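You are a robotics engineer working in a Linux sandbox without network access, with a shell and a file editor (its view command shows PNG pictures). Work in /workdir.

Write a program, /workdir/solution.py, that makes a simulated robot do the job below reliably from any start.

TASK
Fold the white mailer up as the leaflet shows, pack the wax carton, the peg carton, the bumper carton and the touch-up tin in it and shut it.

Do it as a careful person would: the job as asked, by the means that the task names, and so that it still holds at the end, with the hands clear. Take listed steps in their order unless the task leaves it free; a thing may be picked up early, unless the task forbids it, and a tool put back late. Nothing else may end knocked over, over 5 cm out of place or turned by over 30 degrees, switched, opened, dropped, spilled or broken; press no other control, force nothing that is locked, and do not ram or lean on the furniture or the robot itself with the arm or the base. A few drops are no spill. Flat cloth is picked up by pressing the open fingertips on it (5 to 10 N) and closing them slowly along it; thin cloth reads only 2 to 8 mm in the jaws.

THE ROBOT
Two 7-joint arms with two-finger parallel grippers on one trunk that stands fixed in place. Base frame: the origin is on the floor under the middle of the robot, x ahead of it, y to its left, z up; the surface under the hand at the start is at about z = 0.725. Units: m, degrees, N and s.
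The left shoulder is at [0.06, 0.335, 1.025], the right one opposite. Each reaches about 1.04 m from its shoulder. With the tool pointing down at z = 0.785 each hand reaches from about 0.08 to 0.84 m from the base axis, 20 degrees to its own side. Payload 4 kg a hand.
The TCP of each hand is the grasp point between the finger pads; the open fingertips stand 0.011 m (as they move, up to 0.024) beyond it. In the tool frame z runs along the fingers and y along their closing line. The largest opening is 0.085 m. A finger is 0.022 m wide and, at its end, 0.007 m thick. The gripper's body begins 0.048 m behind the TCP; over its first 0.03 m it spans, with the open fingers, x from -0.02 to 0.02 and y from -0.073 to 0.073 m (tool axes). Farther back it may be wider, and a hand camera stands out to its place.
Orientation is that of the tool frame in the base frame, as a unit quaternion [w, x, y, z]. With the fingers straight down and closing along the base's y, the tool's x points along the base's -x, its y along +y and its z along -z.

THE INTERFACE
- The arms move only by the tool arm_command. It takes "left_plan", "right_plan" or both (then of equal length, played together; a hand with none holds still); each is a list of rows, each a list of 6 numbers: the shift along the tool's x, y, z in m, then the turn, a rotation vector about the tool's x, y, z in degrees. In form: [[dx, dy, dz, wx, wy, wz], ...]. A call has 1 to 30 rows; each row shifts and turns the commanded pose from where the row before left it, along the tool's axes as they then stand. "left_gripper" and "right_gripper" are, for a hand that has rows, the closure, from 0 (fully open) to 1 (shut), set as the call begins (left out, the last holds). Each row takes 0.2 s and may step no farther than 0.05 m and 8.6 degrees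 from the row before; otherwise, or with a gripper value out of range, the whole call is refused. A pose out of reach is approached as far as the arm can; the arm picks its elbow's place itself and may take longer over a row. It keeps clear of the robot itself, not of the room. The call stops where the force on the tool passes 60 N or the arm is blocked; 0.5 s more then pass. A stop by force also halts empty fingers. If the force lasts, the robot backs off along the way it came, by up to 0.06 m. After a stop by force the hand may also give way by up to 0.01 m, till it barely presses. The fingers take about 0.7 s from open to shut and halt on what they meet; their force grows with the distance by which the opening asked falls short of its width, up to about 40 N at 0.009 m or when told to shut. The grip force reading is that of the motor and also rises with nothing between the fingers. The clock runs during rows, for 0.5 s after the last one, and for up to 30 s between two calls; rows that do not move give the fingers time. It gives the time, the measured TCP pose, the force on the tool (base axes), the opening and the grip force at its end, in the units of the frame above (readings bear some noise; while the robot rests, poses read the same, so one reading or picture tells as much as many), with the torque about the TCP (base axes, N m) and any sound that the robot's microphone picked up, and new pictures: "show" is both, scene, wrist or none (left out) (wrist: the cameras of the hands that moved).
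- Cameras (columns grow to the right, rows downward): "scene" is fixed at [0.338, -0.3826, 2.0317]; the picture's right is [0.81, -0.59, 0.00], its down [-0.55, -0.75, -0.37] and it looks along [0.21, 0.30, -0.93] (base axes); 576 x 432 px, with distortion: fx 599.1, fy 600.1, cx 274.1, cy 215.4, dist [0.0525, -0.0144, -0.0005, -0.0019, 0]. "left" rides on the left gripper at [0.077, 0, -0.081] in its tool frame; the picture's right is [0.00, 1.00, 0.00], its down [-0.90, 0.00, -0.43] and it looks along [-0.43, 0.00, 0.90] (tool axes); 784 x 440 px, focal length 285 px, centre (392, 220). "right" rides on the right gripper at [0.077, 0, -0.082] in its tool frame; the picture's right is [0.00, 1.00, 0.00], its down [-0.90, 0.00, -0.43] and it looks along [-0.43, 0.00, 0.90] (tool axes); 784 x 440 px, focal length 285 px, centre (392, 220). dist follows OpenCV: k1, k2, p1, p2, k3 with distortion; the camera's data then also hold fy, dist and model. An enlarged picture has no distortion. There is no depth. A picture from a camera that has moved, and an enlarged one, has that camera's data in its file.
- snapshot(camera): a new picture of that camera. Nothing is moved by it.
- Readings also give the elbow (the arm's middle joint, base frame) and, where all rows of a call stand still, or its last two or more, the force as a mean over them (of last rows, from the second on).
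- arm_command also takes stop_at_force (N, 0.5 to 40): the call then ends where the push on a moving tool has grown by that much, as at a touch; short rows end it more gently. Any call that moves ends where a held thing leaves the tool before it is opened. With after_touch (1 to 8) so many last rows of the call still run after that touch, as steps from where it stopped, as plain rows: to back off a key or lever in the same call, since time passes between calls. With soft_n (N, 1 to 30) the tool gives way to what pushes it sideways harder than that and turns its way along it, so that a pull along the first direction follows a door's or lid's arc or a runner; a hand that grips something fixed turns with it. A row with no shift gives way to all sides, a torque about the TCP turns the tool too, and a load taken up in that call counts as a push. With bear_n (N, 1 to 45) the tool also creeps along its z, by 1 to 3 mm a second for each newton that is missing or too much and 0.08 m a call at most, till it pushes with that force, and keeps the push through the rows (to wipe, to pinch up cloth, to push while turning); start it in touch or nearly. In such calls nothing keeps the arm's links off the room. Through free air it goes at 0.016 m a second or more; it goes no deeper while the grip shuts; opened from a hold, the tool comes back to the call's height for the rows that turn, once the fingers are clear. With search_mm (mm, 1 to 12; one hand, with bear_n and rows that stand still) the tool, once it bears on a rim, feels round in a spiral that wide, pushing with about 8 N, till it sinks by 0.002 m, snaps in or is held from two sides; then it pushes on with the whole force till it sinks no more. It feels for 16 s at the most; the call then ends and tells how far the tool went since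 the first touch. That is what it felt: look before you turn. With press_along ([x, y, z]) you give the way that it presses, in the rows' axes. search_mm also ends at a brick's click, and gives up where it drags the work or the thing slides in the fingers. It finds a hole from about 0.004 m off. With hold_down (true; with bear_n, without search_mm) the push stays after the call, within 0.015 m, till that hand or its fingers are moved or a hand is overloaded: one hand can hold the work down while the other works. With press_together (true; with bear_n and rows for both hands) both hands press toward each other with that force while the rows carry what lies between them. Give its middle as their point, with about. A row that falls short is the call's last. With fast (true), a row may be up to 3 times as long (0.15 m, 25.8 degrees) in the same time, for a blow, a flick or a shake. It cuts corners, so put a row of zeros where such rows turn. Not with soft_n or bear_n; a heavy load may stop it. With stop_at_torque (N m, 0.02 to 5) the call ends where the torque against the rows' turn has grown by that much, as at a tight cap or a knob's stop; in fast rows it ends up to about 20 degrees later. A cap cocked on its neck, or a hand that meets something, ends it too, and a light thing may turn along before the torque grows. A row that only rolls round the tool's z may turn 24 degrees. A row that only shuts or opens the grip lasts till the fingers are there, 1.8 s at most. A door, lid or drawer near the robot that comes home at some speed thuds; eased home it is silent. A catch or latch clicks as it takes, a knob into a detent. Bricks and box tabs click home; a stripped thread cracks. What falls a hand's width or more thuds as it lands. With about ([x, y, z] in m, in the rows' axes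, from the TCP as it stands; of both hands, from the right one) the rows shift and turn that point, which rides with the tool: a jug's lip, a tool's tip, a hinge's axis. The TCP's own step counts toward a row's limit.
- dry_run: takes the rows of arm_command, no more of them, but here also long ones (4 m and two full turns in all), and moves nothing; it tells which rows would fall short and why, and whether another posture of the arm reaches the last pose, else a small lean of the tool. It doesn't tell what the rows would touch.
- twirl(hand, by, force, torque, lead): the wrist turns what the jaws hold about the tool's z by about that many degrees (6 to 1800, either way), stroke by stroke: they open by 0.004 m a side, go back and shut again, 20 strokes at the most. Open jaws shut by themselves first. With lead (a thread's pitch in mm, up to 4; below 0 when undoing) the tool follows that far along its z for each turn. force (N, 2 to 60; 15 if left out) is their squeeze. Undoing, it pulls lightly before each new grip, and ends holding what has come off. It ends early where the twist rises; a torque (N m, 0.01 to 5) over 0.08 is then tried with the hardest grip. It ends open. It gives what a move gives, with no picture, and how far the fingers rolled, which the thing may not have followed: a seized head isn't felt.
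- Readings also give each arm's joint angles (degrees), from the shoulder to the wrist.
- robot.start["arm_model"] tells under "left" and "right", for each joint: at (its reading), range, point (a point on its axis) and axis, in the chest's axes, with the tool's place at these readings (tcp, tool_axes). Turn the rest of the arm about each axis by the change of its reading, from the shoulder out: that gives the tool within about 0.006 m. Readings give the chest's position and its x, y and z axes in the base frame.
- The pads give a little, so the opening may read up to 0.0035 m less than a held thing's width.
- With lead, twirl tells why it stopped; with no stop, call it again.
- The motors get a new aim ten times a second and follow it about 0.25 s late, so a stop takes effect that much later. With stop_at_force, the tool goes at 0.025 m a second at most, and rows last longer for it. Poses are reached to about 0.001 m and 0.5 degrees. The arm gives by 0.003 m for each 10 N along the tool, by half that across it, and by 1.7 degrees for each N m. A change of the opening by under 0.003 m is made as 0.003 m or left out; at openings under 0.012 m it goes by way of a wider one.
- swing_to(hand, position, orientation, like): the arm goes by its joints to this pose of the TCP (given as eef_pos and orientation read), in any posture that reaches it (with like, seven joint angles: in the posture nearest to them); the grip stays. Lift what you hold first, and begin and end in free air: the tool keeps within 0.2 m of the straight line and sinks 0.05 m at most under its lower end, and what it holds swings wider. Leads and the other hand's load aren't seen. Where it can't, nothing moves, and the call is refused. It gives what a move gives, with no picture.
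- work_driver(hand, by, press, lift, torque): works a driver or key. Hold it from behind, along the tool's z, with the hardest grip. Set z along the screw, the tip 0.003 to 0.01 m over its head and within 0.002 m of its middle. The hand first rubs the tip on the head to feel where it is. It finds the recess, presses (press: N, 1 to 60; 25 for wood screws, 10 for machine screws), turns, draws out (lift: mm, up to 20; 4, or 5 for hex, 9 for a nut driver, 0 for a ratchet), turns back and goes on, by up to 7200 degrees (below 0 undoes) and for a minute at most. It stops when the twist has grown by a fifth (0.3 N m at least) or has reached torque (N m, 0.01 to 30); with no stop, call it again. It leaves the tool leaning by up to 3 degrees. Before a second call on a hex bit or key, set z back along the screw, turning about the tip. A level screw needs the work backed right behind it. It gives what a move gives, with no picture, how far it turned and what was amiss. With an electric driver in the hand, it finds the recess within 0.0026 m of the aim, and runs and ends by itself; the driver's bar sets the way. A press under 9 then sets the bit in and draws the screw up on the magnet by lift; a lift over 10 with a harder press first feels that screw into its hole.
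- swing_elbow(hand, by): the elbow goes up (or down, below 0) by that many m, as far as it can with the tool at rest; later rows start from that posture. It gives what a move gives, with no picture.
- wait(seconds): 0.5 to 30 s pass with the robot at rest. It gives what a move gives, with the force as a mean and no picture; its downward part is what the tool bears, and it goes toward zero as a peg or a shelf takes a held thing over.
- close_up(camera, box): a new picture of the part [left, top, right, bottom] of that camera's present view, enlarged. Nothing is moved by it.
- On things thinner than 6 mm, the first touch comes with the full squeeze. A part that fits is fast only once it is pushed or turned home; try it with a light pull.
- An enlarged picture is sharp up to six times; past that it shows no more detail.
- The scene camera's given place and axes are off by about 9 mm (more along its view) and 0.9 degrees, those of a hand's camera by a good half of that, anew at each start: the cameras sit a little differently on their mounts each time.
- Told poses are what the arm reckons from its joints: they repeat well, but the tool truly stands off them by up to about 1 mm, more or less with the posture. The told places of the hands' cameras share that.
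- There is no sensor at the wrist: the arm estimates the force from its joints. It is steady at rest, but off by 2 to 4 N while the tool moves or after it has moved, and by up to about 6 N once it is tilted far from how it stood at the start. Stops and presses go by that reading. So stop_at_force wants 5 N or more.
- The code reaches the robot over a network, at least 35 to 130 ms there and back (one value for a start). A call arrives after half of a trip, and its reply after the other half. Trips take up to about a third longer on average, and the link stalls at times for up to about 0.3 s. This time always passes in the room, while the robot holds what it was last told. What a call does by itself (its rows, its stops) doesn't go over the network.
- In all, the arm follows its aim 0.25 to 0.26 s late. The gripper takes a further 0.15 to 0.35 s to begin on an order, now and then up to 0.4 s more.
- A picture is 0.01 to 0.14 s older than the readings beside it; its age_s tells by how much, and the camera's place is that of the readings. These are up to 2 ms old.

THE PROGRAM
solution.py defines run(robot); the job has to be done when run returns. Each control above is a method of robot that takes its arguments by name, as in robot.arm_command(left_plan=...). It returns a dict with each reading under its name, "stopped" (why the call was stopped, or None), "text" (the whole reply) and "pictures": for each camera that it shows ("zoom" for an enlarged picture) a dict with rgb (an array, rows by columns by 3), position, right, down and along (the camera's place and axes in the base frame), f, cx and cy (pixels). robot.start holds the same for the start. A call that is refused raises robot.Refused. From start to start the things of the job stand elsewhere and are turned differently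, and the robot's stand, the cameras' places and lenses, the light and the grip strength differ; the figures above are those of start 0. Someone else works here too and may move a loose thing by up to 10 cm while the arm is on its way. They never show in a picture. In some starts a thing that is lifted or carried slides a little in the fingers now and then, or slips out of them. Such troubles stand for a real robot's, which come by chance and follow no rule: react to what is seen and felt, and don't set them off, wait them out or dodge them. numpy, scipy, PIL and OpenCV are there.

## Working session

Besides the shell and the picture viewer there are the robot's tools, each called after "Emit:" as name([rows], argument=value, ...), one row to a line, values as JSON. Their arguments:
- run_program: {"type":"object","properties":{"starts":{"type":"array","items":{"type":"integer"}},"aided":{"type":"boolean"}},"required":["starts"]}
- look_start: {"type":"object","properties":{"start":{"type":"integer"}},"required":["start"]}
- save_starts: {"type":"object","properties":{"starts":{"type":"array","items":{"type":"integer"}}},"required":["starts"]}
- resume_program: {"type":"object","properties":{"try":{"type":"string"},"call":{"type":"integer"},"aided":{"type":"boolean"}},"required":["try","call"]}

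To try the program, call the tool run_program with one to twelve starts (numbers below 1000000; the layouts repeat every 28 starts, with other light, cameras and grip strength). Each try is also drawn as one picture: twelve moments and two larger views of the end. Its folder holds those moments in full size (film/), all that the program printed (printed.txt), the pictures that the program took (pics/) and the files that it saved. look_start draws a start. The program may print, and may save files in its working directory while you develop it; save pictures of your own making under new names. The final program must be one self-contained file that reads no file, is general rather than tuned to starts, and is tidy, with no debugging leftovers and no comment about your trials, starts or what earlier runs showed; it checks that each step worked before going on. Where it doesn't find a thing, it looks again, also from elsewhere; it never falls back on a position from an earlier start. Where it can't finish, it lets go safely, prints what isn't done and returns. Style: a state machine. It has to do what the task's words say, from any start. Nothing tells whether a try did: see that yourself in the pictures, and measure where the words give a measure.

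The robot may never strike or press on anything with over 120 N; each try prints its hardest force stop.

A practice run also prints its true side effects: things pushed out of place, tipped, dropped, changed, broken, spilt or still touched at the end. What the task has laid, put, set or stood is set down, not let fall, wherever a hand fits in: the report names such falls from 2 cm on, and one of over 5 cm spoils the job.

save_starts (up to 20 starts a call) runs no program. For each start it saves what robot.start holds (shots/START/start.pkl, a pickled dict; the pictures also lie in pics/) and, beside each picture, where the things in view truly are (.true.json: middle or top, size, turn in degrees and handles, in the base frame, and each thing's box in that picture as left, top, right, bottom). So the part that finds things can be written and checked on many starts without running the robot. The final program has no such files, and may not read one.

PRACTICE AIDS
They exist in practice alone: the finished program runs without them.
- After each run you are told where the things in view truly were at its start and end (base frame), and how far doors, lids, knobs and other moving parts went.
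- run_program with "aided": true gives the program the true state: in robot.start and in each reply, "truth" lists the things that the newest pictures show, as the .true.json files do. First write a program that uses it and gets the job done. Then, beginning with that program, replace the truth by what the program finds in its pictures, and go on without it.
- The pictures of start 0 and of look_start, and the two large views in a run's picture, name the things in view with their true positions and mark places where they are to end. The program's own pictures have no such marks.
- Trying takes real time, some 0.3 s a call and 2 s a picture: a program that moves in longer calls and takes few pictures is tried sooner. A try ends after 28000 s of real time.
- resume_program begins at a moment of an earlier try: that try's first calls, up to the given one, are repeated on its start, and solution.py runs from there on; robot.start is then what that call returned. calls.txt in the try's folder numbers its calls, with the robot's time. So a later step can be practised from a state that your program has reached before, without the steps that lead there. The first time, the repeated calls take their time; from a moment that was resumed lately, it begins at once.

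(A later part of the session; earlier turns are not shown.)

```bash
cd /workdir/dev; ls; wc -l core.py dbg.py r.py model.py f1.py f2.py p1.py see.py eyes.py job.py dbg2.py; cat sum.sh; ./sum.sh 051 | head -150
```

```text
aided.py
aims.txt
all.sh
core.py
dat.py
dbg.py
dbg2.py
ds.py
ev0.py
ev1.py
ev2.py
ev3.py
ev3b.py
ev4.py
ev5.py
ev6.py
ev7.py
ev8.py
ev9.py
eyes.py
f1.py
f2.py
job.py
kin.py
kplan.py
last.sh
lib0.py
log.txt
lrun.py
lsim.py
mk.sh
model.py
mont.py
old
p1.py
r.py
rect.py
res.py
see.py
show.sh
sum.sh
t1.py
  256 core.py
   39 dbg.py
    1 r.py
   37 model.py
  324 f1.py
   95 f2.py
  134 p1.py
  260 see.py
  117 eyes.py
  204 job.py
   44 dbg2.py
 1511 total
#!/bin/bash
# sum.sh RUNNUMBER : the notable lines of each try
for d in /workdir/runs/$1_*; do echo "--- $(basename $d): $(tail -1 $d/log.txt | cut -c1-100) $(cat $d/printed.txt | cut -c1-120)"; grep -E "^!!|^== .* [2-9]$|latch|^MISS|Error|^STOP" $d/log.txt | grep -v -E "slide the blank|get on|left the tool|^  [0-9]" | cut -c1-150 | head -${2:-10}; done
--- 051_start58: END 6 troubles, state clear_way solution.py:1143: RuntimeWarning: invalid value encountered in scalar divide
  DBG['item'] = list(zip(own, area)); DBG['peaks'] = DBG.get('peaks', []) + [(peak[:2], (own / (area + 1)).max().round(2
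solution.py:1143: RuntimeWarning: divide by zero encountered in scalar divide
  DBG['item'] = list(zip(own, area)); DBG['peaks'] = DBG.get('peaks', []) + [(peak[:2], (own / (area + 1)).max().round(2
Not done: could not set aside the peg carton
!! TROUBLE the peg carton is no longer where it was
== set aside the peg carton 2
!! TROUBLE the peg carton is no longer where it was
== set aside the peg carton 3
!! TROUBLE the peg carton is no longer where it was
== set aside the peg carton 4
!! TROUBLE the peg carton is no longer where it was
== set aside the peg carton 5
!! TROUBLE the peg carton is no longer where it was
== set aside the peg carton 6
--- 051_start61: END 0 troubles, state None solution.py:1143: RuntimeWarning: divide by zero encountered in scalar divide
  DBG['item'] = list(zip(own, area)); DBG['peaks'] = DBG.get('peaks', []) + [(peak[:2], (own / (area + 1)).max().round(2
solution.py:1143: RuntimeWarning: invalid value encountered in scalar divide
  DBG['item'] = list(zip(own, area)); DBG['peaks'] = DBG.get('peaks', []) + [(peak[:2], (own / (area + 1)).max().round(2
--- 051_start62: END 0 troubles, state None solution.py:1143: RuntimeWarning: divide by zero encountered in scalar divide
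  DBG['item'] = list(zip(own, area)); DBG['peaks'] = DBG.get('peaks', []) + [(peak[:2], (own / (area + 1)).max().round(2
solution.py:1143: RuntimeWarning: invalid value encountered in scalar divide
  DBG['item'] = list(zip(own, area)); DBG['peaks'] = DBG.get('peaks', []) + [(peak[:2], (own / (area + 1)).max().round(2
--- 051_start63: END 6 troubles, state pack Not done: could not pack the bumper carton
STOP out of reach, approached as far as the arm can: row 7 (row 7: joint 7 at its end
!! TROUBLE out of reach, approached as far as the arm can: row 7 (row 7: joint 7 at its end (1 is at the shoulder); short by 0.028 m and 0.0 degrees)
STOP out of reach, approached as far as the arm can: row 4 (row 4: joint 7 at its end
== pack the bumper carton 2
STOP out of reach, approached as far as the arm can: row 7 (row 7: joint 7 at its end
!! TROUBLE out of reach, approached as far as the arm can: row 7 (row 7: joint 7 at its end (1 is at the shoulder); short by 0.029 m and 0.0 degrees)
STOP out of reach, approached as far as the arm can: row 4 (row 4: joint 7 at its end
== pack the bumper carton 3
STOP out of reach, approached as far as the arm can: row 7 (row 7: joint 7 at its end
!! TROUBLE out of reach, approached as far as the arm can: row 7 (row 7: joint 7 at its end (1 is at the shoulder); short by 0.036 m and 0.0 degrees)
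--- 051_start64: END 0 troubles, state None solution.py:1143: RuntimeWarning: divide by zero encountered in scalar divide
  DBG['item'] = list(zip(own, area)); DBG['peaks'] = DBG.get('peaks', []) + [(peak[:2], (own / (area + 1)).max().round(2
solution.py:1143: RuntimeWarning: invalid value encountered in scalar divide
  DBG['item'] = list(zip(own, area)); DBG['peaks'] = DBG.get('peaks', []) + [(peak[:2], (own / (area + 1)).max().round(2
MISS right [2.4 0.1]
MISS right [2.3 0.4]
MISS left [2.4 0.7]
--- 051_start65: END 0 troubles, state None solution.py:1143: RuntimeWarning: invalid value encountered in scalar divide
  DBG['item'] = list(zip(own, area)); DBG['peaks'] = DBG.get('peaks', []) + [(peak[:2], (own / (area + 1)).max().round(2
solution.py:1143: RuntimeWarning: divide by zero encountered in scalar divide
  DBG['item'] = list(zip(own, area)); DBG['peaks'] = DBG.get('peaks', []) + [(peak[:2], (own / (area + 1)).max().round(2
MISS right [2.6 0.2]
MISS left [2.2 0.4]
--- 051_start66: END 1 troubles, state None solution.py:1143: RuntimeWarning: invalid value encountered in scalar divide
  DBG['item'] = list(zip(own, area)); DBG['peaks'] = DBG.get('peaks', []) + [(peak[:2], (own / (area + 1)).max().round(2
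solution.py:1143: RuntimeWarning: divide by zero encountered in scalar divide
  DBG['item'] = list(zip(own, area)); DBG['peaks'] = DBG.get('peaks', []) + [(peak[:2], (own / (area + 1)).max().round(2
STOP stopped in row 1 (left hand): the force on the tool passed its limit at 60 N (th
!! TROUBLE stopped in row 1 (left hand): the force on the tool passed its limit at 60 N (the readings are from after the stop); the commanded pose is 
MISS right [2.2 0.3]
--- 051_start67: END 0 troubles, state None solution.py:1143: RuntimeWarning: divide by zero encountered in scalar divide
  DBG['item'] = list(zip(own, area)); DBG['peaks'] = DBG.get('peaks', []) + [(peak[:2], (own / (area + 1)).max().round(2
solution.py:1143: RuntimeWarning: invalid value encountered in scalar divide
  DBG['item'] = list(zip(own, area)); DBG['peaks'] = DBG.get('peaks', []) + [(peak[:2], (own / (area + 1)).max().round(2
MISS left [2.7 0.8]
--- 051_start69: END 0 troubles, state None solution.py:1143: RuntimeWarning: divide by zero encountered in scalar divide
  DBG['item'] = list(zip(own, area)); DBG['peaks'] = DBG.get('peaks', []) + [(peak[:2], (own / (area + 1)).max().round(2
solution.py:1143: RuntimeWarning: invalid value encountered in scalar divide
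  DBG['item'] = list(zip(own, area)); DBG['peaks'] = DBG.get('peaks', []) + [(peak[:2], (own / (area + 1)).max().round(2
--- 051_start70: END 8 troubles, state pack Not done: could not pack the bumper carton
STOP stopped in row 1 (left hand): the force on the tool passed its limit at 60 N (th
!! TROUBLE stopped in row 1 (left hand): the force on the tool passed its limit at 60 N (the readings are from after the stop); the commanded pose is 
MISS right [2.5 0.3]
!! TROUBLE the wax carton has been moved
== pack the wax carton 2
STOP out of reach, approached as far as the arm can: row 7 (row 7: joint 7 at its end
!! TROUBLE out of reach, approached as far as the arm can: row 7 (row 7: joint 7 at its end (1 is at the shoulder); short by 0.041 m and 0.0 degrees)
STOP out of reach, approached as far as the arm can: row 4 (row 4: joint 7 at its end
== pack the bumper carton 2
STOP out of reach, approached as far as the arm can: row 7 (row 7: joint 7 at its end
--- 051_start72: END 0 troubles, state None solution.py:1143: RuntimeWarning: divide by zero encountered in scalar divide
  DBG['item'] = list(zip(own, area)); DBG['peaks'] = DBG.get('peaks', []) + [(peak[:2], (own / (area + 1)).max().round(2
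STOP stopped in row 7 (left hand): the force on the tool changed by as much as was as
MISS left [2.2 0.6]
MISS right [2.2 0.2]
MISS left [2.2 0.3]
--- 051_start73: END 0 troubles, state None solution.py:1143: RuntimeWarning: invalid value encountered in scalar divide
  DBG['item'] = list(zip(own, area)); DBG['peaks'] = DBG.get('peaks', []) + [(peak[:2], (own / (area + 1)).max().round(2
solution.py:1143: RuntimeWarning: divide by zero encountered in scalar divide
  DBG['item'] = list(zip(own, area)); DBG['peaks'] = DBG.get('peaks', []) + [(peak[:2], (own / (area + 1)).max().round(2
MISS right [2.4 0.4]
MISS left [2.3 0.3]
```

```bash
cd /workdir/dev; cat job.py eyes.py
```

```text
# ---------------------------------------------------------------- the job

class Job:
    """A state machine: each state does one step if the last look shows that it is still needed, and names the state that follows."""

    def __init__(self, robot):
        self.arms = Arms(robot)
        self.items = the_items()
        self.eyes = Eyes(self.arms, self.items)
        self.tries = collections.Counter()
        self.state = self.survey
        self.hoped, self.done = {}, set()
        self.rolling = None
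        self.latched = set()

    @property
    def M(self):
        return self.eyes.frame

    @property
    def folds(self):
        return self.eyes.folds

    def run(self):
        while self.state:
            try:
                self.state = self.state()
            except Trouble as trouble:
                log('!! TROUBLE', trouble)
                self.attempt(f'get on ({trouble})', 12, 'troubles')
                self.arms.withdraw()
                with contextlib.suppress(Trouble):
                    if self.state != self.survey:
                        self.look()

    def attempt(self, what, most=3, counter=None):
        self.tries[counter or what] += 1; log('==', what, self.tries[counter or what])
        if self.tries[counter or what] > most:
            raise GiveUp('could not ' + what)

    def step(self, what, action, *arguments, folds):
        """Do one step on the mailer and look whether it has given these folds."""
        self.attempt(what)
        self.hoped = folds
        action(self.arms, self.M, *arguments)
        self.done.add(what)
        self.look()
        return self.state

    def look(self, frame=None):
        self.eyes.look(self.hoped, frame)
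        self.hoped = {}

    def survey(self):
        self.attempt('find the mailer and the four things')
        self.eyes.survey()
        return self.clear_way

    def take(self, item):
        """Look at an item from close by, grip it and lift it; gives the hand and its grip."""
        arms, hand, grip = self.arms, HAND_OF[item.side], choose_grip(item)
        for height in (80, 35):
            seen = item.frame
            arms.travel({hand: raised(seen @ item_grip(*grip), height)}, widths={hand: min(grip[0] + 28, 84)}, rest=1)
            self.eyes.find(item, hand)
            if max(offset(seen, item.frame)) > 12:
                raise Trouble(f'the {item.name} has been moved')
        T = item.frame @ item_grip(*grip)
        arms.move(hand, raised(T, 28), T, step=5, rest=1, stop_at_force=8)
        arms.move(hand, T, width=grip[0] - 5, rest=4); rep(f'grip {grip}')
        arms.move(hand, raised(T, 10), raised(T, 45), step=15); rep('up')
        self.check_held(item, hand, grip)
        return hand, grip

    def check_held(self, item, hand, grip):
        if self.arms.width(hand) < grip[0] - 4.5:
            raise Trouble(f'the {item.name} is not in the fingers')

    def park(self, item):
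        self.attempt('set aside the ' + item.name, 6)
        hand, grip = self.take(item)
        held, spot = item_grip(*grip), parking_place(item, self.items, self.M)
        places = [pose(spot, spin((0, 0, turn))) for turn in range(0, 360, 90)]
        place = min(places, key=lambda F: (not reaches(hand, raised(F @ held, 45)), abs(F[1, 0]) > .5 and not item.round,
                                           abs(Arms.tilt_and_yaw(hand, F @ held)[3])))
        self.arms.travel({hand: raised(place @ held, 45)})
        self.check_held(item, hand, grip)
        set_down(self.arms, hand, place @ held, grip[0])
        self.arms.move(hand, raised(place @ held, 110))
        item.frame = place
        self.eyes.find(item, hand)
        return self.state

    def clear_way(self):
        for item in sorted(self.items, key=lambda item: -abs(item.frame[1, 3])):
            if in_the_way(item.frame[:3, 3], item.radius, self.M) or not easy(item):
                return self.park(item)
        distance, angle = offset(self.M, WORK)
        if distance < 8 and angle < 2:
            return self.back_wall
        self.attempt('slide the blank to the work place', 9)
        self.look(slide_blank(self.arms, self.M))
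        return self.clear_way

    def back_wall(self):
        wing = self.folds['right lid wing']
        if self.folds['back wall'] > 60:
            return self.front_wall
        if offset(self.M, WORK)[0] > 12 and self.folds['back wall'] < 10:
            return self.clear_way
        if wing < 25 and self.folds['back wall'] < 10:
            return self.step("lift the lid's wing", lift_wing, folds={'right lid wing': 43})
        return self.step('raise the back wall', raise_back, wing,
                         folds={'back wall': 82, 'lid': -16, 'right lid wing': 6, 'left back ear': -35, 'right back ear': -35})

    def front_wall(self):
        if self.folds['front wall'] > 65:
            return self.ears
        return self.step('raise the front wall', raise_front, folds={'front wall': 86, 'left front ear': -38, 'right front ear': -38})

    def ears(self):
        for side in (1, -1):
            what = f'fold the {HAND_OF[side]} ears in'
            ears = {end: name for end, name in ((1, f'{HAND_OF[side]} back ear'), (-1, f'{HAND_OF[side]} front ear'))
                    if self.folds[name] < 60 or what not in self.done}
            if ears:
                return self.step(what, fold_ears, side, list(ears), folds=dict.fromkeys(ears.values(), 83))
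        return self.lift_sides

    def lift_sides(self):
        for side in (1, -1):
            if self.folds[HAND_OF[side] + ' outer wall'] < 25:
                return self.step(f'lift the {HAND_OF[side]} side', lift_side, side, folds={HAND_OF[side] + ' outer wall': 40})
        self.step('stand the front wall upright', stand_front, 90 - self.folds['front wall'], folds={'front wall': 87})
        return self.roll_sides

    def roll_sides(self):
        if self.rolling and self.arms.clicks >= 2:
            self.latched.add(self.rolling)
        side = next((side for side in (-1, 1) if side not in self.latched), None)
        if side is None:
            return self.pack
        if side != self.rolling:
            self.rolling, self.arms.clicks = side, 0
        name = HAND_OF[side]
        folds = {f'{name} outer wall': 90, f'{name} inner wall': 180, f'{name} front ear': 90, f'{name} back ear': 90,
                 'front wall': 90, 'back wall': 89, 'lid': -20}
        if self.folds[f'{name} outer wall'] > 75:
            return self.step(f'latch the {name} side', press_side, side, folds=folds)
        if side < 0:
            return self.step('roll the left side in', roll_left, 90 - self.folds['back wall'], folds=folds)
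        return self.step('roll the right side in', roll_right, folds=folds)

    def pack(self):
        item = next((item for item in self.items if not self.eyes.inside(item)), None)
        if item is None:
            return self.wings
        if not easy(item):
            return self.park(item)
        self.attempt('pack the ' + item.name, 6)
        arms, M = self.arms, self.M
        gate = lambda R: pose(apply(M, (item.side * 300, -30, 125)), R)
        arms.travel({HAND_OF[item.side]: gate((item.frame @ item_grip(*choose_grip(item)))[:3, :3])})
        hand, grip = self.take(item)
        P = M @ pose((*item.place, 3), spin((0, 0, -90))) @ item_grip(grip[0], 0, grip[2], 0)
        arms.travel({hand: raised(gate(P[:3, :3]), -55)})
        self.check_held(item, hand, grip)
        arms.move(hand, gate(P[:3, :3]), raised(P, 95))
        self.check_held(item, hand, grip)
        set_down(arms, hand, P, grip[0])
        if item.slide:
            slide_aside(arms, hand, M, item)
        arms.move(hand, shifted(arms.aim[hand], M[:3, :3] @ (0, -10, 110)), step=25)
        self.look()
        return self.pack

    def wings(self):
        for side in (-1, 1):
            wing = HAND_OF[side] + ' lid wing'
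            if self.folds[wing] < 84:
                return self.step(f'fold the {wing}', fold_wing, side, self.folds['lid'], 182, folds={wing: 91, 'lid': -13})
        return self.tuck

    def tuck(self):
        if self.folds['tuck flap'] > 40:
            return self.lid
        return self.step('fold the tuck flap', bend_tuck, self.folds['lid'], folds={'tuck flap': 59, 'lid': -13})

    def lid(self):
        if self.folds['lid'] > 86:
            return None
        self.attempt('shut the lid once', 1)
        return self.step('shut the lid', shut_lid, self.folds['lid'], folds={'lid': 90, 'tuck flap': 90})


def run(robot):
    job = Job(robot)
    try:
        job.run()
    except GiveUp as reason:
        job.arms.withdraw()
        print('Not done:', reason)


def viewpoint(camera, target, azimuth):
    """Tool pose whose camera stands at `camera`, on the side `azimuth` of the hand, and sees `target` clear of the fingers."""
    return placed(axes(np.subtract(target, camera), heading(azimuth)) @ spin((0, 11, 0)), camera, (77, 0, -81))


def viewpoints(frame, camera, target, azimuth):
    """A viewpoint of the right hand, given in `frame`, and its mirror image for the left hand."""
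    return {hand: frame @ mirrored(viewpoint(camera, target, azimuth), side) for side, hand in HAND_OF.items()}


ROOM = pose((0, 0, TABLE), spin((0, 0, -90)))
WIDE_VIEWS = [viewpoints(ROOM, *view) for view in (((200, 380, 525), (100, 620, 0), -90), ((130, 600, 425), (30, 600, 0), 180),
                                                   ((170, 700, 405), (30, 600, 0), 90))]
WORK_VIEWS = [(viewpoints(WORK, (250, -40, 400), (0, 30, 60), 180), (-65, 55, -88, 103, 15, 52, 80)),
              (viewpoints(WORK, (150, -160, 440), (0, 30, 70), -90), (-48, 35, -106, 98, 35, 66, 118))]


class Eyes:
    """Keeps the mailer's shape and the items' frames up to date from the hands' cameras."""

    def __init__(self, arms, items):
        self.arms, self.items = arms, items
        self.lenses = {hand: Lens() for hand in HANDS}
        self.shape = np.r_[600., 0, 0, np.zeros(len(FOLDS))]
        self.clear = [1] * 2 * len(WORK_VIEWS)

    @property
    def frame(self):
        return shape_frames(self.shape)[0]

    @property
    def folds(self):
        return dict(zip(FOLDS, self.shape[3:]))

    def wide_pictures(self):
        pictures = []
        self.arms.unwind()
        for goals in WIDE_VIEWS:
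            self.arms.travel(goals, widths={hand: OPEN for hand in HANDS}, rest=1)
            pictures += [(hand, self.arms.picture(hand)) for hand in HANDS]
        return pictures

    def work_pictures(self):
        pictures = []
        for goals, posture in WORK_VIEWS:
            self.arms.take_posture(goals, posture)
            pictures += [(hand, self.arms.picture(hand)) for hand in HANDS]
        return pictures

    def views(self, pictures, clear=()):
        return [View(picture, self.lenses[hand], *clear[i:i + 1]) for i, (hand, picture) in enumerate(pictures)]

    def survey(self):
        """Find the flat blank and the items, and gauge both cameras on the blank."""
        pictures = self.wide_pictures() + self.work_pictures()
        for hand, picture in pictures[:2]:
            self.lenses[hand].balance(picture)
        views = self.views(pictures)
        shape = locate(views[:2], self.shape, range(-180, 180, 4), 240)
        shape, quality = fit_rim(views, shape, np.r_[30, 30, 10, np.zeros(len(FOLDS))], (14, 12, 8, 6, 4, 2, 2, 2),
                                 [lens.mount for lens in self.lenses.values()])
        DBG['quality'] = quality
        if quality < .6:
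            raise Trouble('the flat blank is not found')
        self.accept(shape, views[-len(self.clear):])
        if self.find_items(views):
            raise Trouble('not all four things are found')

    def look(self, folds=None, frame=None):
        """Measure the mailer and the items anew; `folds` and `frame` are what the last step should have made of the mailer."""
        expected = self.shape.copy()
        expected[3:] = list({**self.folds, **(folds or {})}.values())
        if frame is not None:
            expected[:3] = *frame[:2, 3], yaw_of(frame)
        views = self.views(self.work_pictures(), self.clear)
        shape, quality = fit_mailer(views, expected, self.shape)
        if quality < .55:
            wide = self.views(self.wide_pictures())
            views = self.views(self.work_pictures(), self.clear)
            shape, quality = fit_mailer(views + wide, expected, self.shape)
        DBG['quality'] = quality
        if quality < .45:
            raise GiveUp('the mailer cannot be made out')
        self.accept(shape, views)
        self.find_items(views)

    def accept(self, shape, views):
        """Keep a shape, and note where the background that it leaves free is as pale as card."""
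        self.shape, frames = shape, shape_frames(shape)
        self.clear = [np.where(grown(silhouette(view, frames), 4), view.clear, ~grown(view.pale > -.3, 1)) for view in views]

    def find_items(self, views, items=None):
        """Update the frames of the items that the views show, and give those that they do not."""
        missing = []
        for item in items or self.items:
            frame = fit_item(views, item, shape_frames(self.shape))
            if frame is None:
                missing.append(item)
            elif item.frame is None:
                item.frame = frame
            else:
                item.frame = min((frame @ pose(R=spin((0, 0, turn))) for turn in (0, 180)), key=lambda F: offset(F, item.frame)[1])
        return missing

    def find(self, item, hand):
        """Look for an item from where the hand is, and if it is not there, over the whole table."""
        if self.find_items(self.views([(hand, self.arms.picture(hand))]), [item]):
            self.arms.withdraw()
            if self.find_items(self.views(self.work_pictures() + self.wide_pictures()), [item]):
                raise GiveUp(f'the {item.name} is nowhere to be seen')
            raise Trouble(f'the {item.name} is no longer where it was')

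    def inside(self, item):
        x, y, _ = apply(np.linalg.inv(self.frame), item.frame[:3, 3])
        return abs(x) < 100 and abs(y) < 65
```

```bash
cd /workdir/dev; cat core.py p1.py
```

```text
"""Fold the white mailer, pack the four things in it and shut it.  Lengths are in mm, angles in degrees."""
import collections
import contextlib
import math
import re
import numpy as np
import cv2
from scipy.optimize import minimize
from scipy.spatial.transform import Rotation

HANDS = ('left', 'right')
HAND_OF = {-1: 'left', 1: 'right'}
SHOULDER = {'left': (60, 335), 'right': (60, -335)}
TABLE = 725.0
OPEN = 85.2


# ---------------------------------------------------------------- poses

def sin(a):
    return math.sin(math.radians(a))


def cos(a):
    return math.cos(math.radians(a))


def unit(v):
    v = np.asarray(v, float)
    return v / np.linalg.norm(v)


def spin(vector):
    """Rotation matrix of a rotation vector."""
    return cv2.Rodrigues(np.radians(np.asarray(vector, float)))[0]


def spin_of(R):
    """Rotation vector of a rotation matrix."""
    return np.degrees(Rotation.from_matrix(R).as_rotvec())


def pose(p=(0, 0, 0), R=np.eye(3)):
    T = np.eye(4)
    T[:3, :3], T[:3, 3] = R, p
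    return T


def apply(T, points):
    return np.asarray(points, float) @ T[:3, :3].T + T[:3, 3]


def shifted(T, by):
    return pose(by) @ T


def raised(T, by):
    return shifted(T, (0, 0, by))


def backed(T, by):
    """The tool pose T drawn back along its fingers."""
    return T @ pose((0, 0, -by))


def axes(z, x):
    """Tool axes with the fingers along z and the camera's side as near to x as can be."""
    z = unit(z)
    x = unit(np.asarray(x, float) - z * (z @ np.asarray(x, float)))
    return np.column_stack([x, np.cross(z, x), z])


def heading(azimuth):
    return np.array([cos(azimuth), sin(azimuth), 0.0])


def leaning(tilt, toward, camera):
    """Axes of a hand that stands upright with its camera toward one azimuth and then leans toward another."""
    return spin(tilt * heading(toward + 90)) @ axes((0, 0, -1), heading(camera))


def placed(R, point, part):
    """Tool pose with axes R that has `part` (tool frame) at `point`."""
    return pose(np.asarray(point, float) - R @ np.asarray(part, float), R)


def mirrored(T, side):
    """A tool pose made for the mailer's right side (1), for either side."""
    return T if side > 0 else np.diag([-1., 1, 1, 1]) @ T @ np.diag([1., -1, 1, 1])


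def row(A, B):
    return np.r_[A[:3, :3].T @ (B[:3, 3] - A[:3, 3]), spin_of(A[:3, :3].T @ B[:3, :3])]


def offset(A, B):
    """How far apart two frames are, in mm and in degrees."""
    return np.linalg.norm(row(A, B).reshape(2, 3), axis=1)


def yaw_of(T):
    return math.degrees(math.atan2(T[1, 0], T[0, 0]))


def blend(A, B, share):
    r = row(A, B) * share
    return A @ pose(r[:3], spin(r[3:]))


def tip_reach(width):
    """How far the fingertips stand beyond the TCP at an opening."""
    return math.sqrt(57.5 ** 2 - (width / 2 - 5.6) ** 2) - 33.5


# ---------------------------------------------------------------- the arms

UPRIGHT = axes((0, 0, -1), (-1, 0, 0))


class Trouble(Exception):
    """A step did not go as it should."""


class GiveUp(Exception):
    """A step has been tried too often."""


class Arms:
    """Both arms, moved through lists of tool poses in the base frame."""

    def __init__(self, robot):
        self.robot = robot
        self.reading = robot.start
        self.aim = {hand: self.pose(hand) for hand in HANDS}
        self.clicks = 0

    def call(self, control, **arguments):
        try:
            reply = getattr(self.robot, control)(**arguments)
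        except self.robot.Refused as refusal:
            raise Trouble(str(refusal))
        self.clicks += (reply.get('heard') or '').count('click')
        return reply

    def picture(self, hand):
        return self.call('snapshot', camera=hand)['pictures'][hand]

    def pose(self, hand):
        w, x, y, z = self.reading[hand + '_orientation']
        return pose(np.array(self.reading[hand + '_eef_pos']) * 1000, Rotation.from_quat([x, y, z, w]).as_matrix())

    def width(self, hand):
        return self.reading[hand + '_grip_width'] * 1000

    def force(self, hand):
        return np.array(self.reading[hand + '_ft_force'])

    def follow(self, paths, step=40, turn=8, widths=None, rest=0, **options):
        """Take each hand of `paths` through its poses; both hands keep in step."""
        ways = {hand: [self.aim[hand]] for hand in paths}
        for i in range(max(map(len, paths.values()))):
            legs = {hand: (ways[hand][-1], path[min(i, len(path) - 1)]) for hand, path in paths.items()}
            sizes = [offset(*leg) / (step, turn) for leg in legs.values()]
            count = max(1, math.ceil(np.max(sizes) - 1e-6))
            for hand, leg in legs.items():
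                ways[hand] += [blend(*leg, (j + 1) / count) for j in range(count)]
        for way in ways.values():
            way += [way[-1]] * rest
        grips = {hand + '_gripper': float(np.clip(1 - width / OPEN, 0, 1)) for hand, width in (widths or {}).items()}
        done = 0
        while done < len(way) - 1:
            parts = {hand: [self.aim[hand]] + way[done + 1:done + 31] for hand, way in ways.items()}
            plans = {hand + '_plan': [(row(A, B) * [.001, .001, .001, 1, 1, 1]).tolist() for A, B in zip(part, part[1:])]
                     for hand, part in parts.items()}
            self.reading = self.call('arm_command', **plans, **grips, **options)
            short = re.search(r'out of reach.*', self.reading['text'])
            grips, stopped = {}, self.reading['stopped'] or short and short.group()
            if not stopped:
                self.aim.update({hand: part[-1] for hand, part in parts.items()})
                done += 30
                continue
            idle = {hand: [T] for hand, T in self.aim.items() if hand not in paths}
            self.aim = {hand: self.pose(hand) for hand in HANDS}
            log('STOP', stopped[:80])
            if idle:
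                self.follow(idle, step=12)
            if 'left the tool' not in stopped:
                raise Trouble(stopped)
            rows = int(re.search(r'row (\d+)', stopped).group(1))
            rest = {hand: way[min(done + rows, len(way) - 1):] for hand, way in ways.items()}
            self.follow(rest, min(step + 1, 49), min(turn + .4, 8.55), **options)
            return

    def move(self, hand, *path, width=None, **options):
        self.follow({hand: path}, widths=None if width is None else {hand: width}, **options)

    def travel(self, goals, **options):
        """Go through free air, turning each hand the way round that its wrist allows."""
        ends = {hand: (self.tilt_and_yaw(hand, self.aim[hand]), self.tilt_and_yaw(hand, T)) for hand, T in goals.items()}
        count = max(math.ceil(max(np.linalg.norm(goals[hand][:3, 3] - self.aim[hand][:3, 3]) / 45,
                                  (abs(b[3] - a[3]) + np.linalg.norm(b[:3] - a[:3])) / 8.4, 1))
                    for hand, (a, b) in ends.items())
        paths = {hand: [] for hand in goals}
        for hand, (a, b) in ends.items():
            start, goal = self.aim[hand][:3, 3], goals[hand][:3, 3]
            for share in np.arange(1, count + 1) / count:
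                turn = a + (b - a) * share
                paths[hand].append(pose(start + (goal - start) * share, spin(turn[:3]) @ spin((0, 0, turn[3])) @ UPRIGHT))
        self.follow(paths, step=49, turn=8.5, **options)
        for hand in goals:
            miss = offset(self.aim[hand], self.pose(hand))
            if miss[0] > 2.2: log('MISS', hand, miss)
            if miss[0] > 6 or miss[1] > 2.5:
                self.aim[hand] = self.pose(hand)
                raise Trouble(f'the {hand} hand did not reach its place')
            self.aim[hand] = shifted(self.aim[hand], (self.pose(hand) - self.aim[hand])[:3, 3] / 2)

    def swing(self, hand, T, posture):
        x, y, z, w = Rotation.from_matrix(T[:3, :3]).as_quat()
        self.reading = self.call('swing_to', hand=hand, position=(T[:3, 3] / 1000).tolist(), orientation=[w, x, y, z], like=list(posture))
        self.aim[hand] = self.pose(hand) if self.reading['stopped'] else T

    def unwind(self):
        """Bring both arms to the posture that `travel` counts on: elbows out, wrists wound the same way."""
        for hand in sorted(HANDS, key=lambda hand: abs(self.aim[hand][1, 3])):
            self.swing(hand, pose((450, SHOULDER[hand][1] * .8, 1050), UPRIGHT), (-15, 20, -40, 90, 15, 75, 150))

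    def take_posture(self, goals, posture):
        """Travel with open hands, and set an arm right that has not arrived, or not with its joints near `posture`."""
        with contextlib.suppress(Trouble):
            self.travel(goals, widths={hand: OPEN for hand in goals}, rest=1)
        for hand, T in goals.items():
            if max(offset(self.pose(hand), T)) > 4 or max(abs(np.subtract(self.reading[hand + '_joint angles'], posture))) > 50:
                log('   swing', hand, self.reading[hand + '_joint angles'])
                self.swing(hand, T, posture)
                self.move(hand, T, width=OPEN, rest=2)

    def withdraw(self):
        """Let go of the card and take both hands out of the way."""
        for hand in HANDS:
            T = self.pose(hand)
            for path, width in (([T], None), ([T], min(max(42, self.width(hand) + 8), OPEN)),
                                ([backed(T, 60), raised(backed(T, 60), max(0, 900 - T[2, 3]))], None)):
                with contextlib.suppress(Trouble):
                    if T[2, 3] < 1000:
                        self.move(hand, *path, width=width, step=12, rest=1 + 2 * bool(width))

    @staticmethod
    def tilt_and_yaw(hand, T):
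        z = T[:3, 2]
        across = np.cross((0, 0, -1), z)
        size = np.linalg.norm(across)
        tilt = across / max(size, 1e-9) * math.degrees(math.atan2(size, -z[2]))
        level = spin(-tilt) @ T[:3, :3] @ UPRIGHT.T
        least = -35 if hand == 'left' else -325
        return np.r_[tilt, (math.degrees(math.atan2(level[1, 0], level[0, 0])) - least) % 360 + least]


# ---------------------------------------------------------------- moving the blank and the four things

WORK = pose((503, 0, TABLE), spin((0, 0, -91)))


def blank_way(M):
    """The frames that the flat blank goes through to the work place, turning about its middle."""
    turn = yaw_of(np.linalg.inv(M) @ WORK)
    start, goal = apply(M, (0, 90, 0)), apply(WORK, (0, 90, 0))
    count = math.ceil(max(abs(turn) / 2.5, np.linalg.norm(goal - start) / 8, 1))
    middle = lambda share: start + (goal - start) * share - (abs(turn) / 7 * sin(180 * share), 0, 0)
    return [placed(spin((0, 0, turn * share)) @ M[:3, :3], middle(share), (0, 90, 0)) for share in np.linspace(0, 1, count + 1)], turn


PRESS_POINTS = [(x * side, y) for side in (-1, 1) for x, y in
                ((215, 0), (140, 0), (135, -100), (135, 100), (125, 215), (50, 295), (50, -100))]


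def slide_blank(arms, M):
    """Press both hands on the flat blank, far apart, and slide it toward the work place as far as one hold can turn it."""
    way, turn = blank_way(M)
    way = way[:math.ceil((len(way) - 1) / max(1, math.ceil(abs(turn) / 48))) + 1]
    middle = way[len(way) // 2]
    points = [(*point, 3) for point in PRESS_POINTS if all(465 < apply(F, (*point, 3))[0] < 740 for F in way)]
    grips = {}
    for side, hand in HAND_OF.items():
        point = min(apply(middle, points), key=lambda point: side * point[1])
        grips[hand] = np.linalg.inv(middle) @ tip_at(spin((0, 0, -side * 40)) @ UPRIGHT, point)
    at = lambda frames, depth: {hand: [pressed(hand, F @ grip, depth) for F in frames] for hand, grip in grips.items()}
    arms.travel({hand: raised(M @ grip, 60) for hand, grip in grips.items()}, widths={hand: 0 for hand in HANDS})
    arms.follow(at([M], -3), rest=1)
    arms.follow(at([M], 10), step=5, rest=1); rep('on')
    arms.follow(at(way, 10), rest=1); rep('there')
    arms.follow(at(way[-1:], -1), step=1.3)
    arms.follow({hand: [raised(arms.aim[hand], 100)] for hand in HANDS})
    return way[-1]


class Item:
    """A thing to pack: its size, its hues and least saturation, where it is set down in the box and how far it is then slid."""

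    def __init__(self, name, size, colour, place, slide=0):
        self.name, self.size, self.colour, self.place, self.slide = name, size, colour, place, slide
        self.round = size[0] == size[1]
        self.radius = size[0] / 2 if self.round else math.hypot(*size[:2]) / 2
        x, y = size[0] / 2, size[1] / 2
        self.outline = np.array([(x * cos(a), y * sin(a)) for a in range(0, 360, 15)] if self.round else box(-x, x, -y, y))
        self.corners = np.array([(*point, z) for point in self.outline for z in (0, size[2])])
        self.frame = None

    @property
    def side(self):
        return -1 if self.frame[1, 3] > 0 else 1


def the_items():
    return [Item('wax carton', (90, 40, 17), ((170, 203), .15), (-30, 4), -38),
            Item('peg carton', (70, 45, 20), ((37, 56), .44), (28, 4), 37.5),
            Item('bumper carton', (60, 50, 18), ((-10, 18), .2), (-2.5, 29)),
            Item('touch-up tin', (50, 50, 25), ((210, 245), .2), (-2.5, -31))]


def reaches(hand, T):
    return np.linalg.norm(apply(T, (0, 0, -310)) - (*SHOULDER[hand], 1025)) < 722


def item_grip(width, turn, pitch, roll):
    """A grip in the item's frame (on the table, x along it), leaning about the closing line and across it."""
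    R = spin((0, 0, turn)) @ spin((roll, 0, 0)) @ spin((0, pitch, 0)) @ axes((0, 0, -1), (1, 0, 0))
    return tip_at(R, (0, 0, 3.5 + 11 * abs(sin(pitch)) + (width / 2 + 6.8) * abs(sin(roll))), width)


def choose_grip(item):
    """The grip that the arm reaches with the least lean, as (width, turn, pitch, roll)."""
    hand = HAND_OF[item.side]
    turns = [(item.size[1], turn) for turn in (range(0, 360, 15) if item.round else (0, 180))]
    if not item.round and item.size[0] < 65:
        turns += [(item.size[0], 90), (item.size[0], 270)]

    def cost(grip):
        T = item.frame @ item_grip(*grip)
        yaw = abs(Arms.tilt_and_yaw(hand, T)[3])
        return (abs(grip[2]) + 4 * abs(grip[3]) + 2 * (grip[0] - item.size[1]) + yaw / 60 + 5 * (yaw > 290)
                + 1000 * (not reaches(hand, raised(T, 80))))

    return min(((*turn, pitch, roll) for turn in turns for pitch in (8, 18, 28, 38, -18, -28, -38) for roll in (0, 5, -5, 9, -9)), key=cost)


def easy(item):
    """Whether the item can go into the box with the grip that it is taken with."""
    width, _, pitch, roll = choose_grip(item)
    return (width, pitch, roll) == (item.size[1], 8, 0)


def in_the_way(point, radius, M):
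    """Whether a thing at `point` is where the blank will slide or the hands will work."""
    def near(F, boxes, margin):
        x, y, _ = apply(np.linalg.inv(F), point)
        return any(math.hypot(max(abs(x) - half, 0), max(low - y, y - high, 0)) < radius + margin for half, low, high in boxes)
    return (near(WORK, ((305, -150, 160), (235, 0, 330)), 0)
            or any(near(F, ((254, -69, 69), (169, -135, 260), (94, 0, 327)), 8) for F in blank_way(M)[0]))


def parking_place(item, items, M):
    """The nearest free spot beside the work place."""
    spots = [np.array([x, -item.side * y, TABLE]) for x in range(510, 761, 15) for y in range(290, 451, 10)]
    free = [spot for spot in spots if not in_the_way(spot, item.radius + 8, M)
            and all(np.linalg.norm(spot - other.frame[:3, 3]) > item.radius + other.radius + 28 for other in items if other is not item)]
    if not free:
        raise Trouble(f'there is no room for the {item.name}')
    return min(free, key=lambda spot: np.linalg.norm(spot - item.frame[:3, 3]))


def set_down(arms, hand, T, width):
    """Lower what is held till it stands, on the spot T or on whatever lies there, and let go."""
    arms.move(hand, raised(T, 32), step=20, rest=1)
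    try:
        arms.move(hand, T, step=5, rest=1, stop_at_force=9)
    except Trouble:
        T = arms.pose(hand)
    rep('down')
    arms.move(hand, T, width=width + 8, rest=3)
    arms.move(hand, raised(T, 35), step=15)


def slide_aside(arms, hand, M, item):
    """Push an item that lies in the box toward a side wall, where the open hand has no room."""
    way = np.sign(item.slide)
    start = item.place[0] - way * (item.size[1] / 2 + 11)
    at = lambda x, z: M @ tip_at(leaning(0, 0, -90), (start + x, item.place[1], z))
    arms.move(hand, at(-way * 12, 45), width=0, rest=3)
    arms.move(hand, at(-way * 12, 8), at(item.slide, 8), at(item.slide - way * 6, 8), step=10); rep('slid')
```

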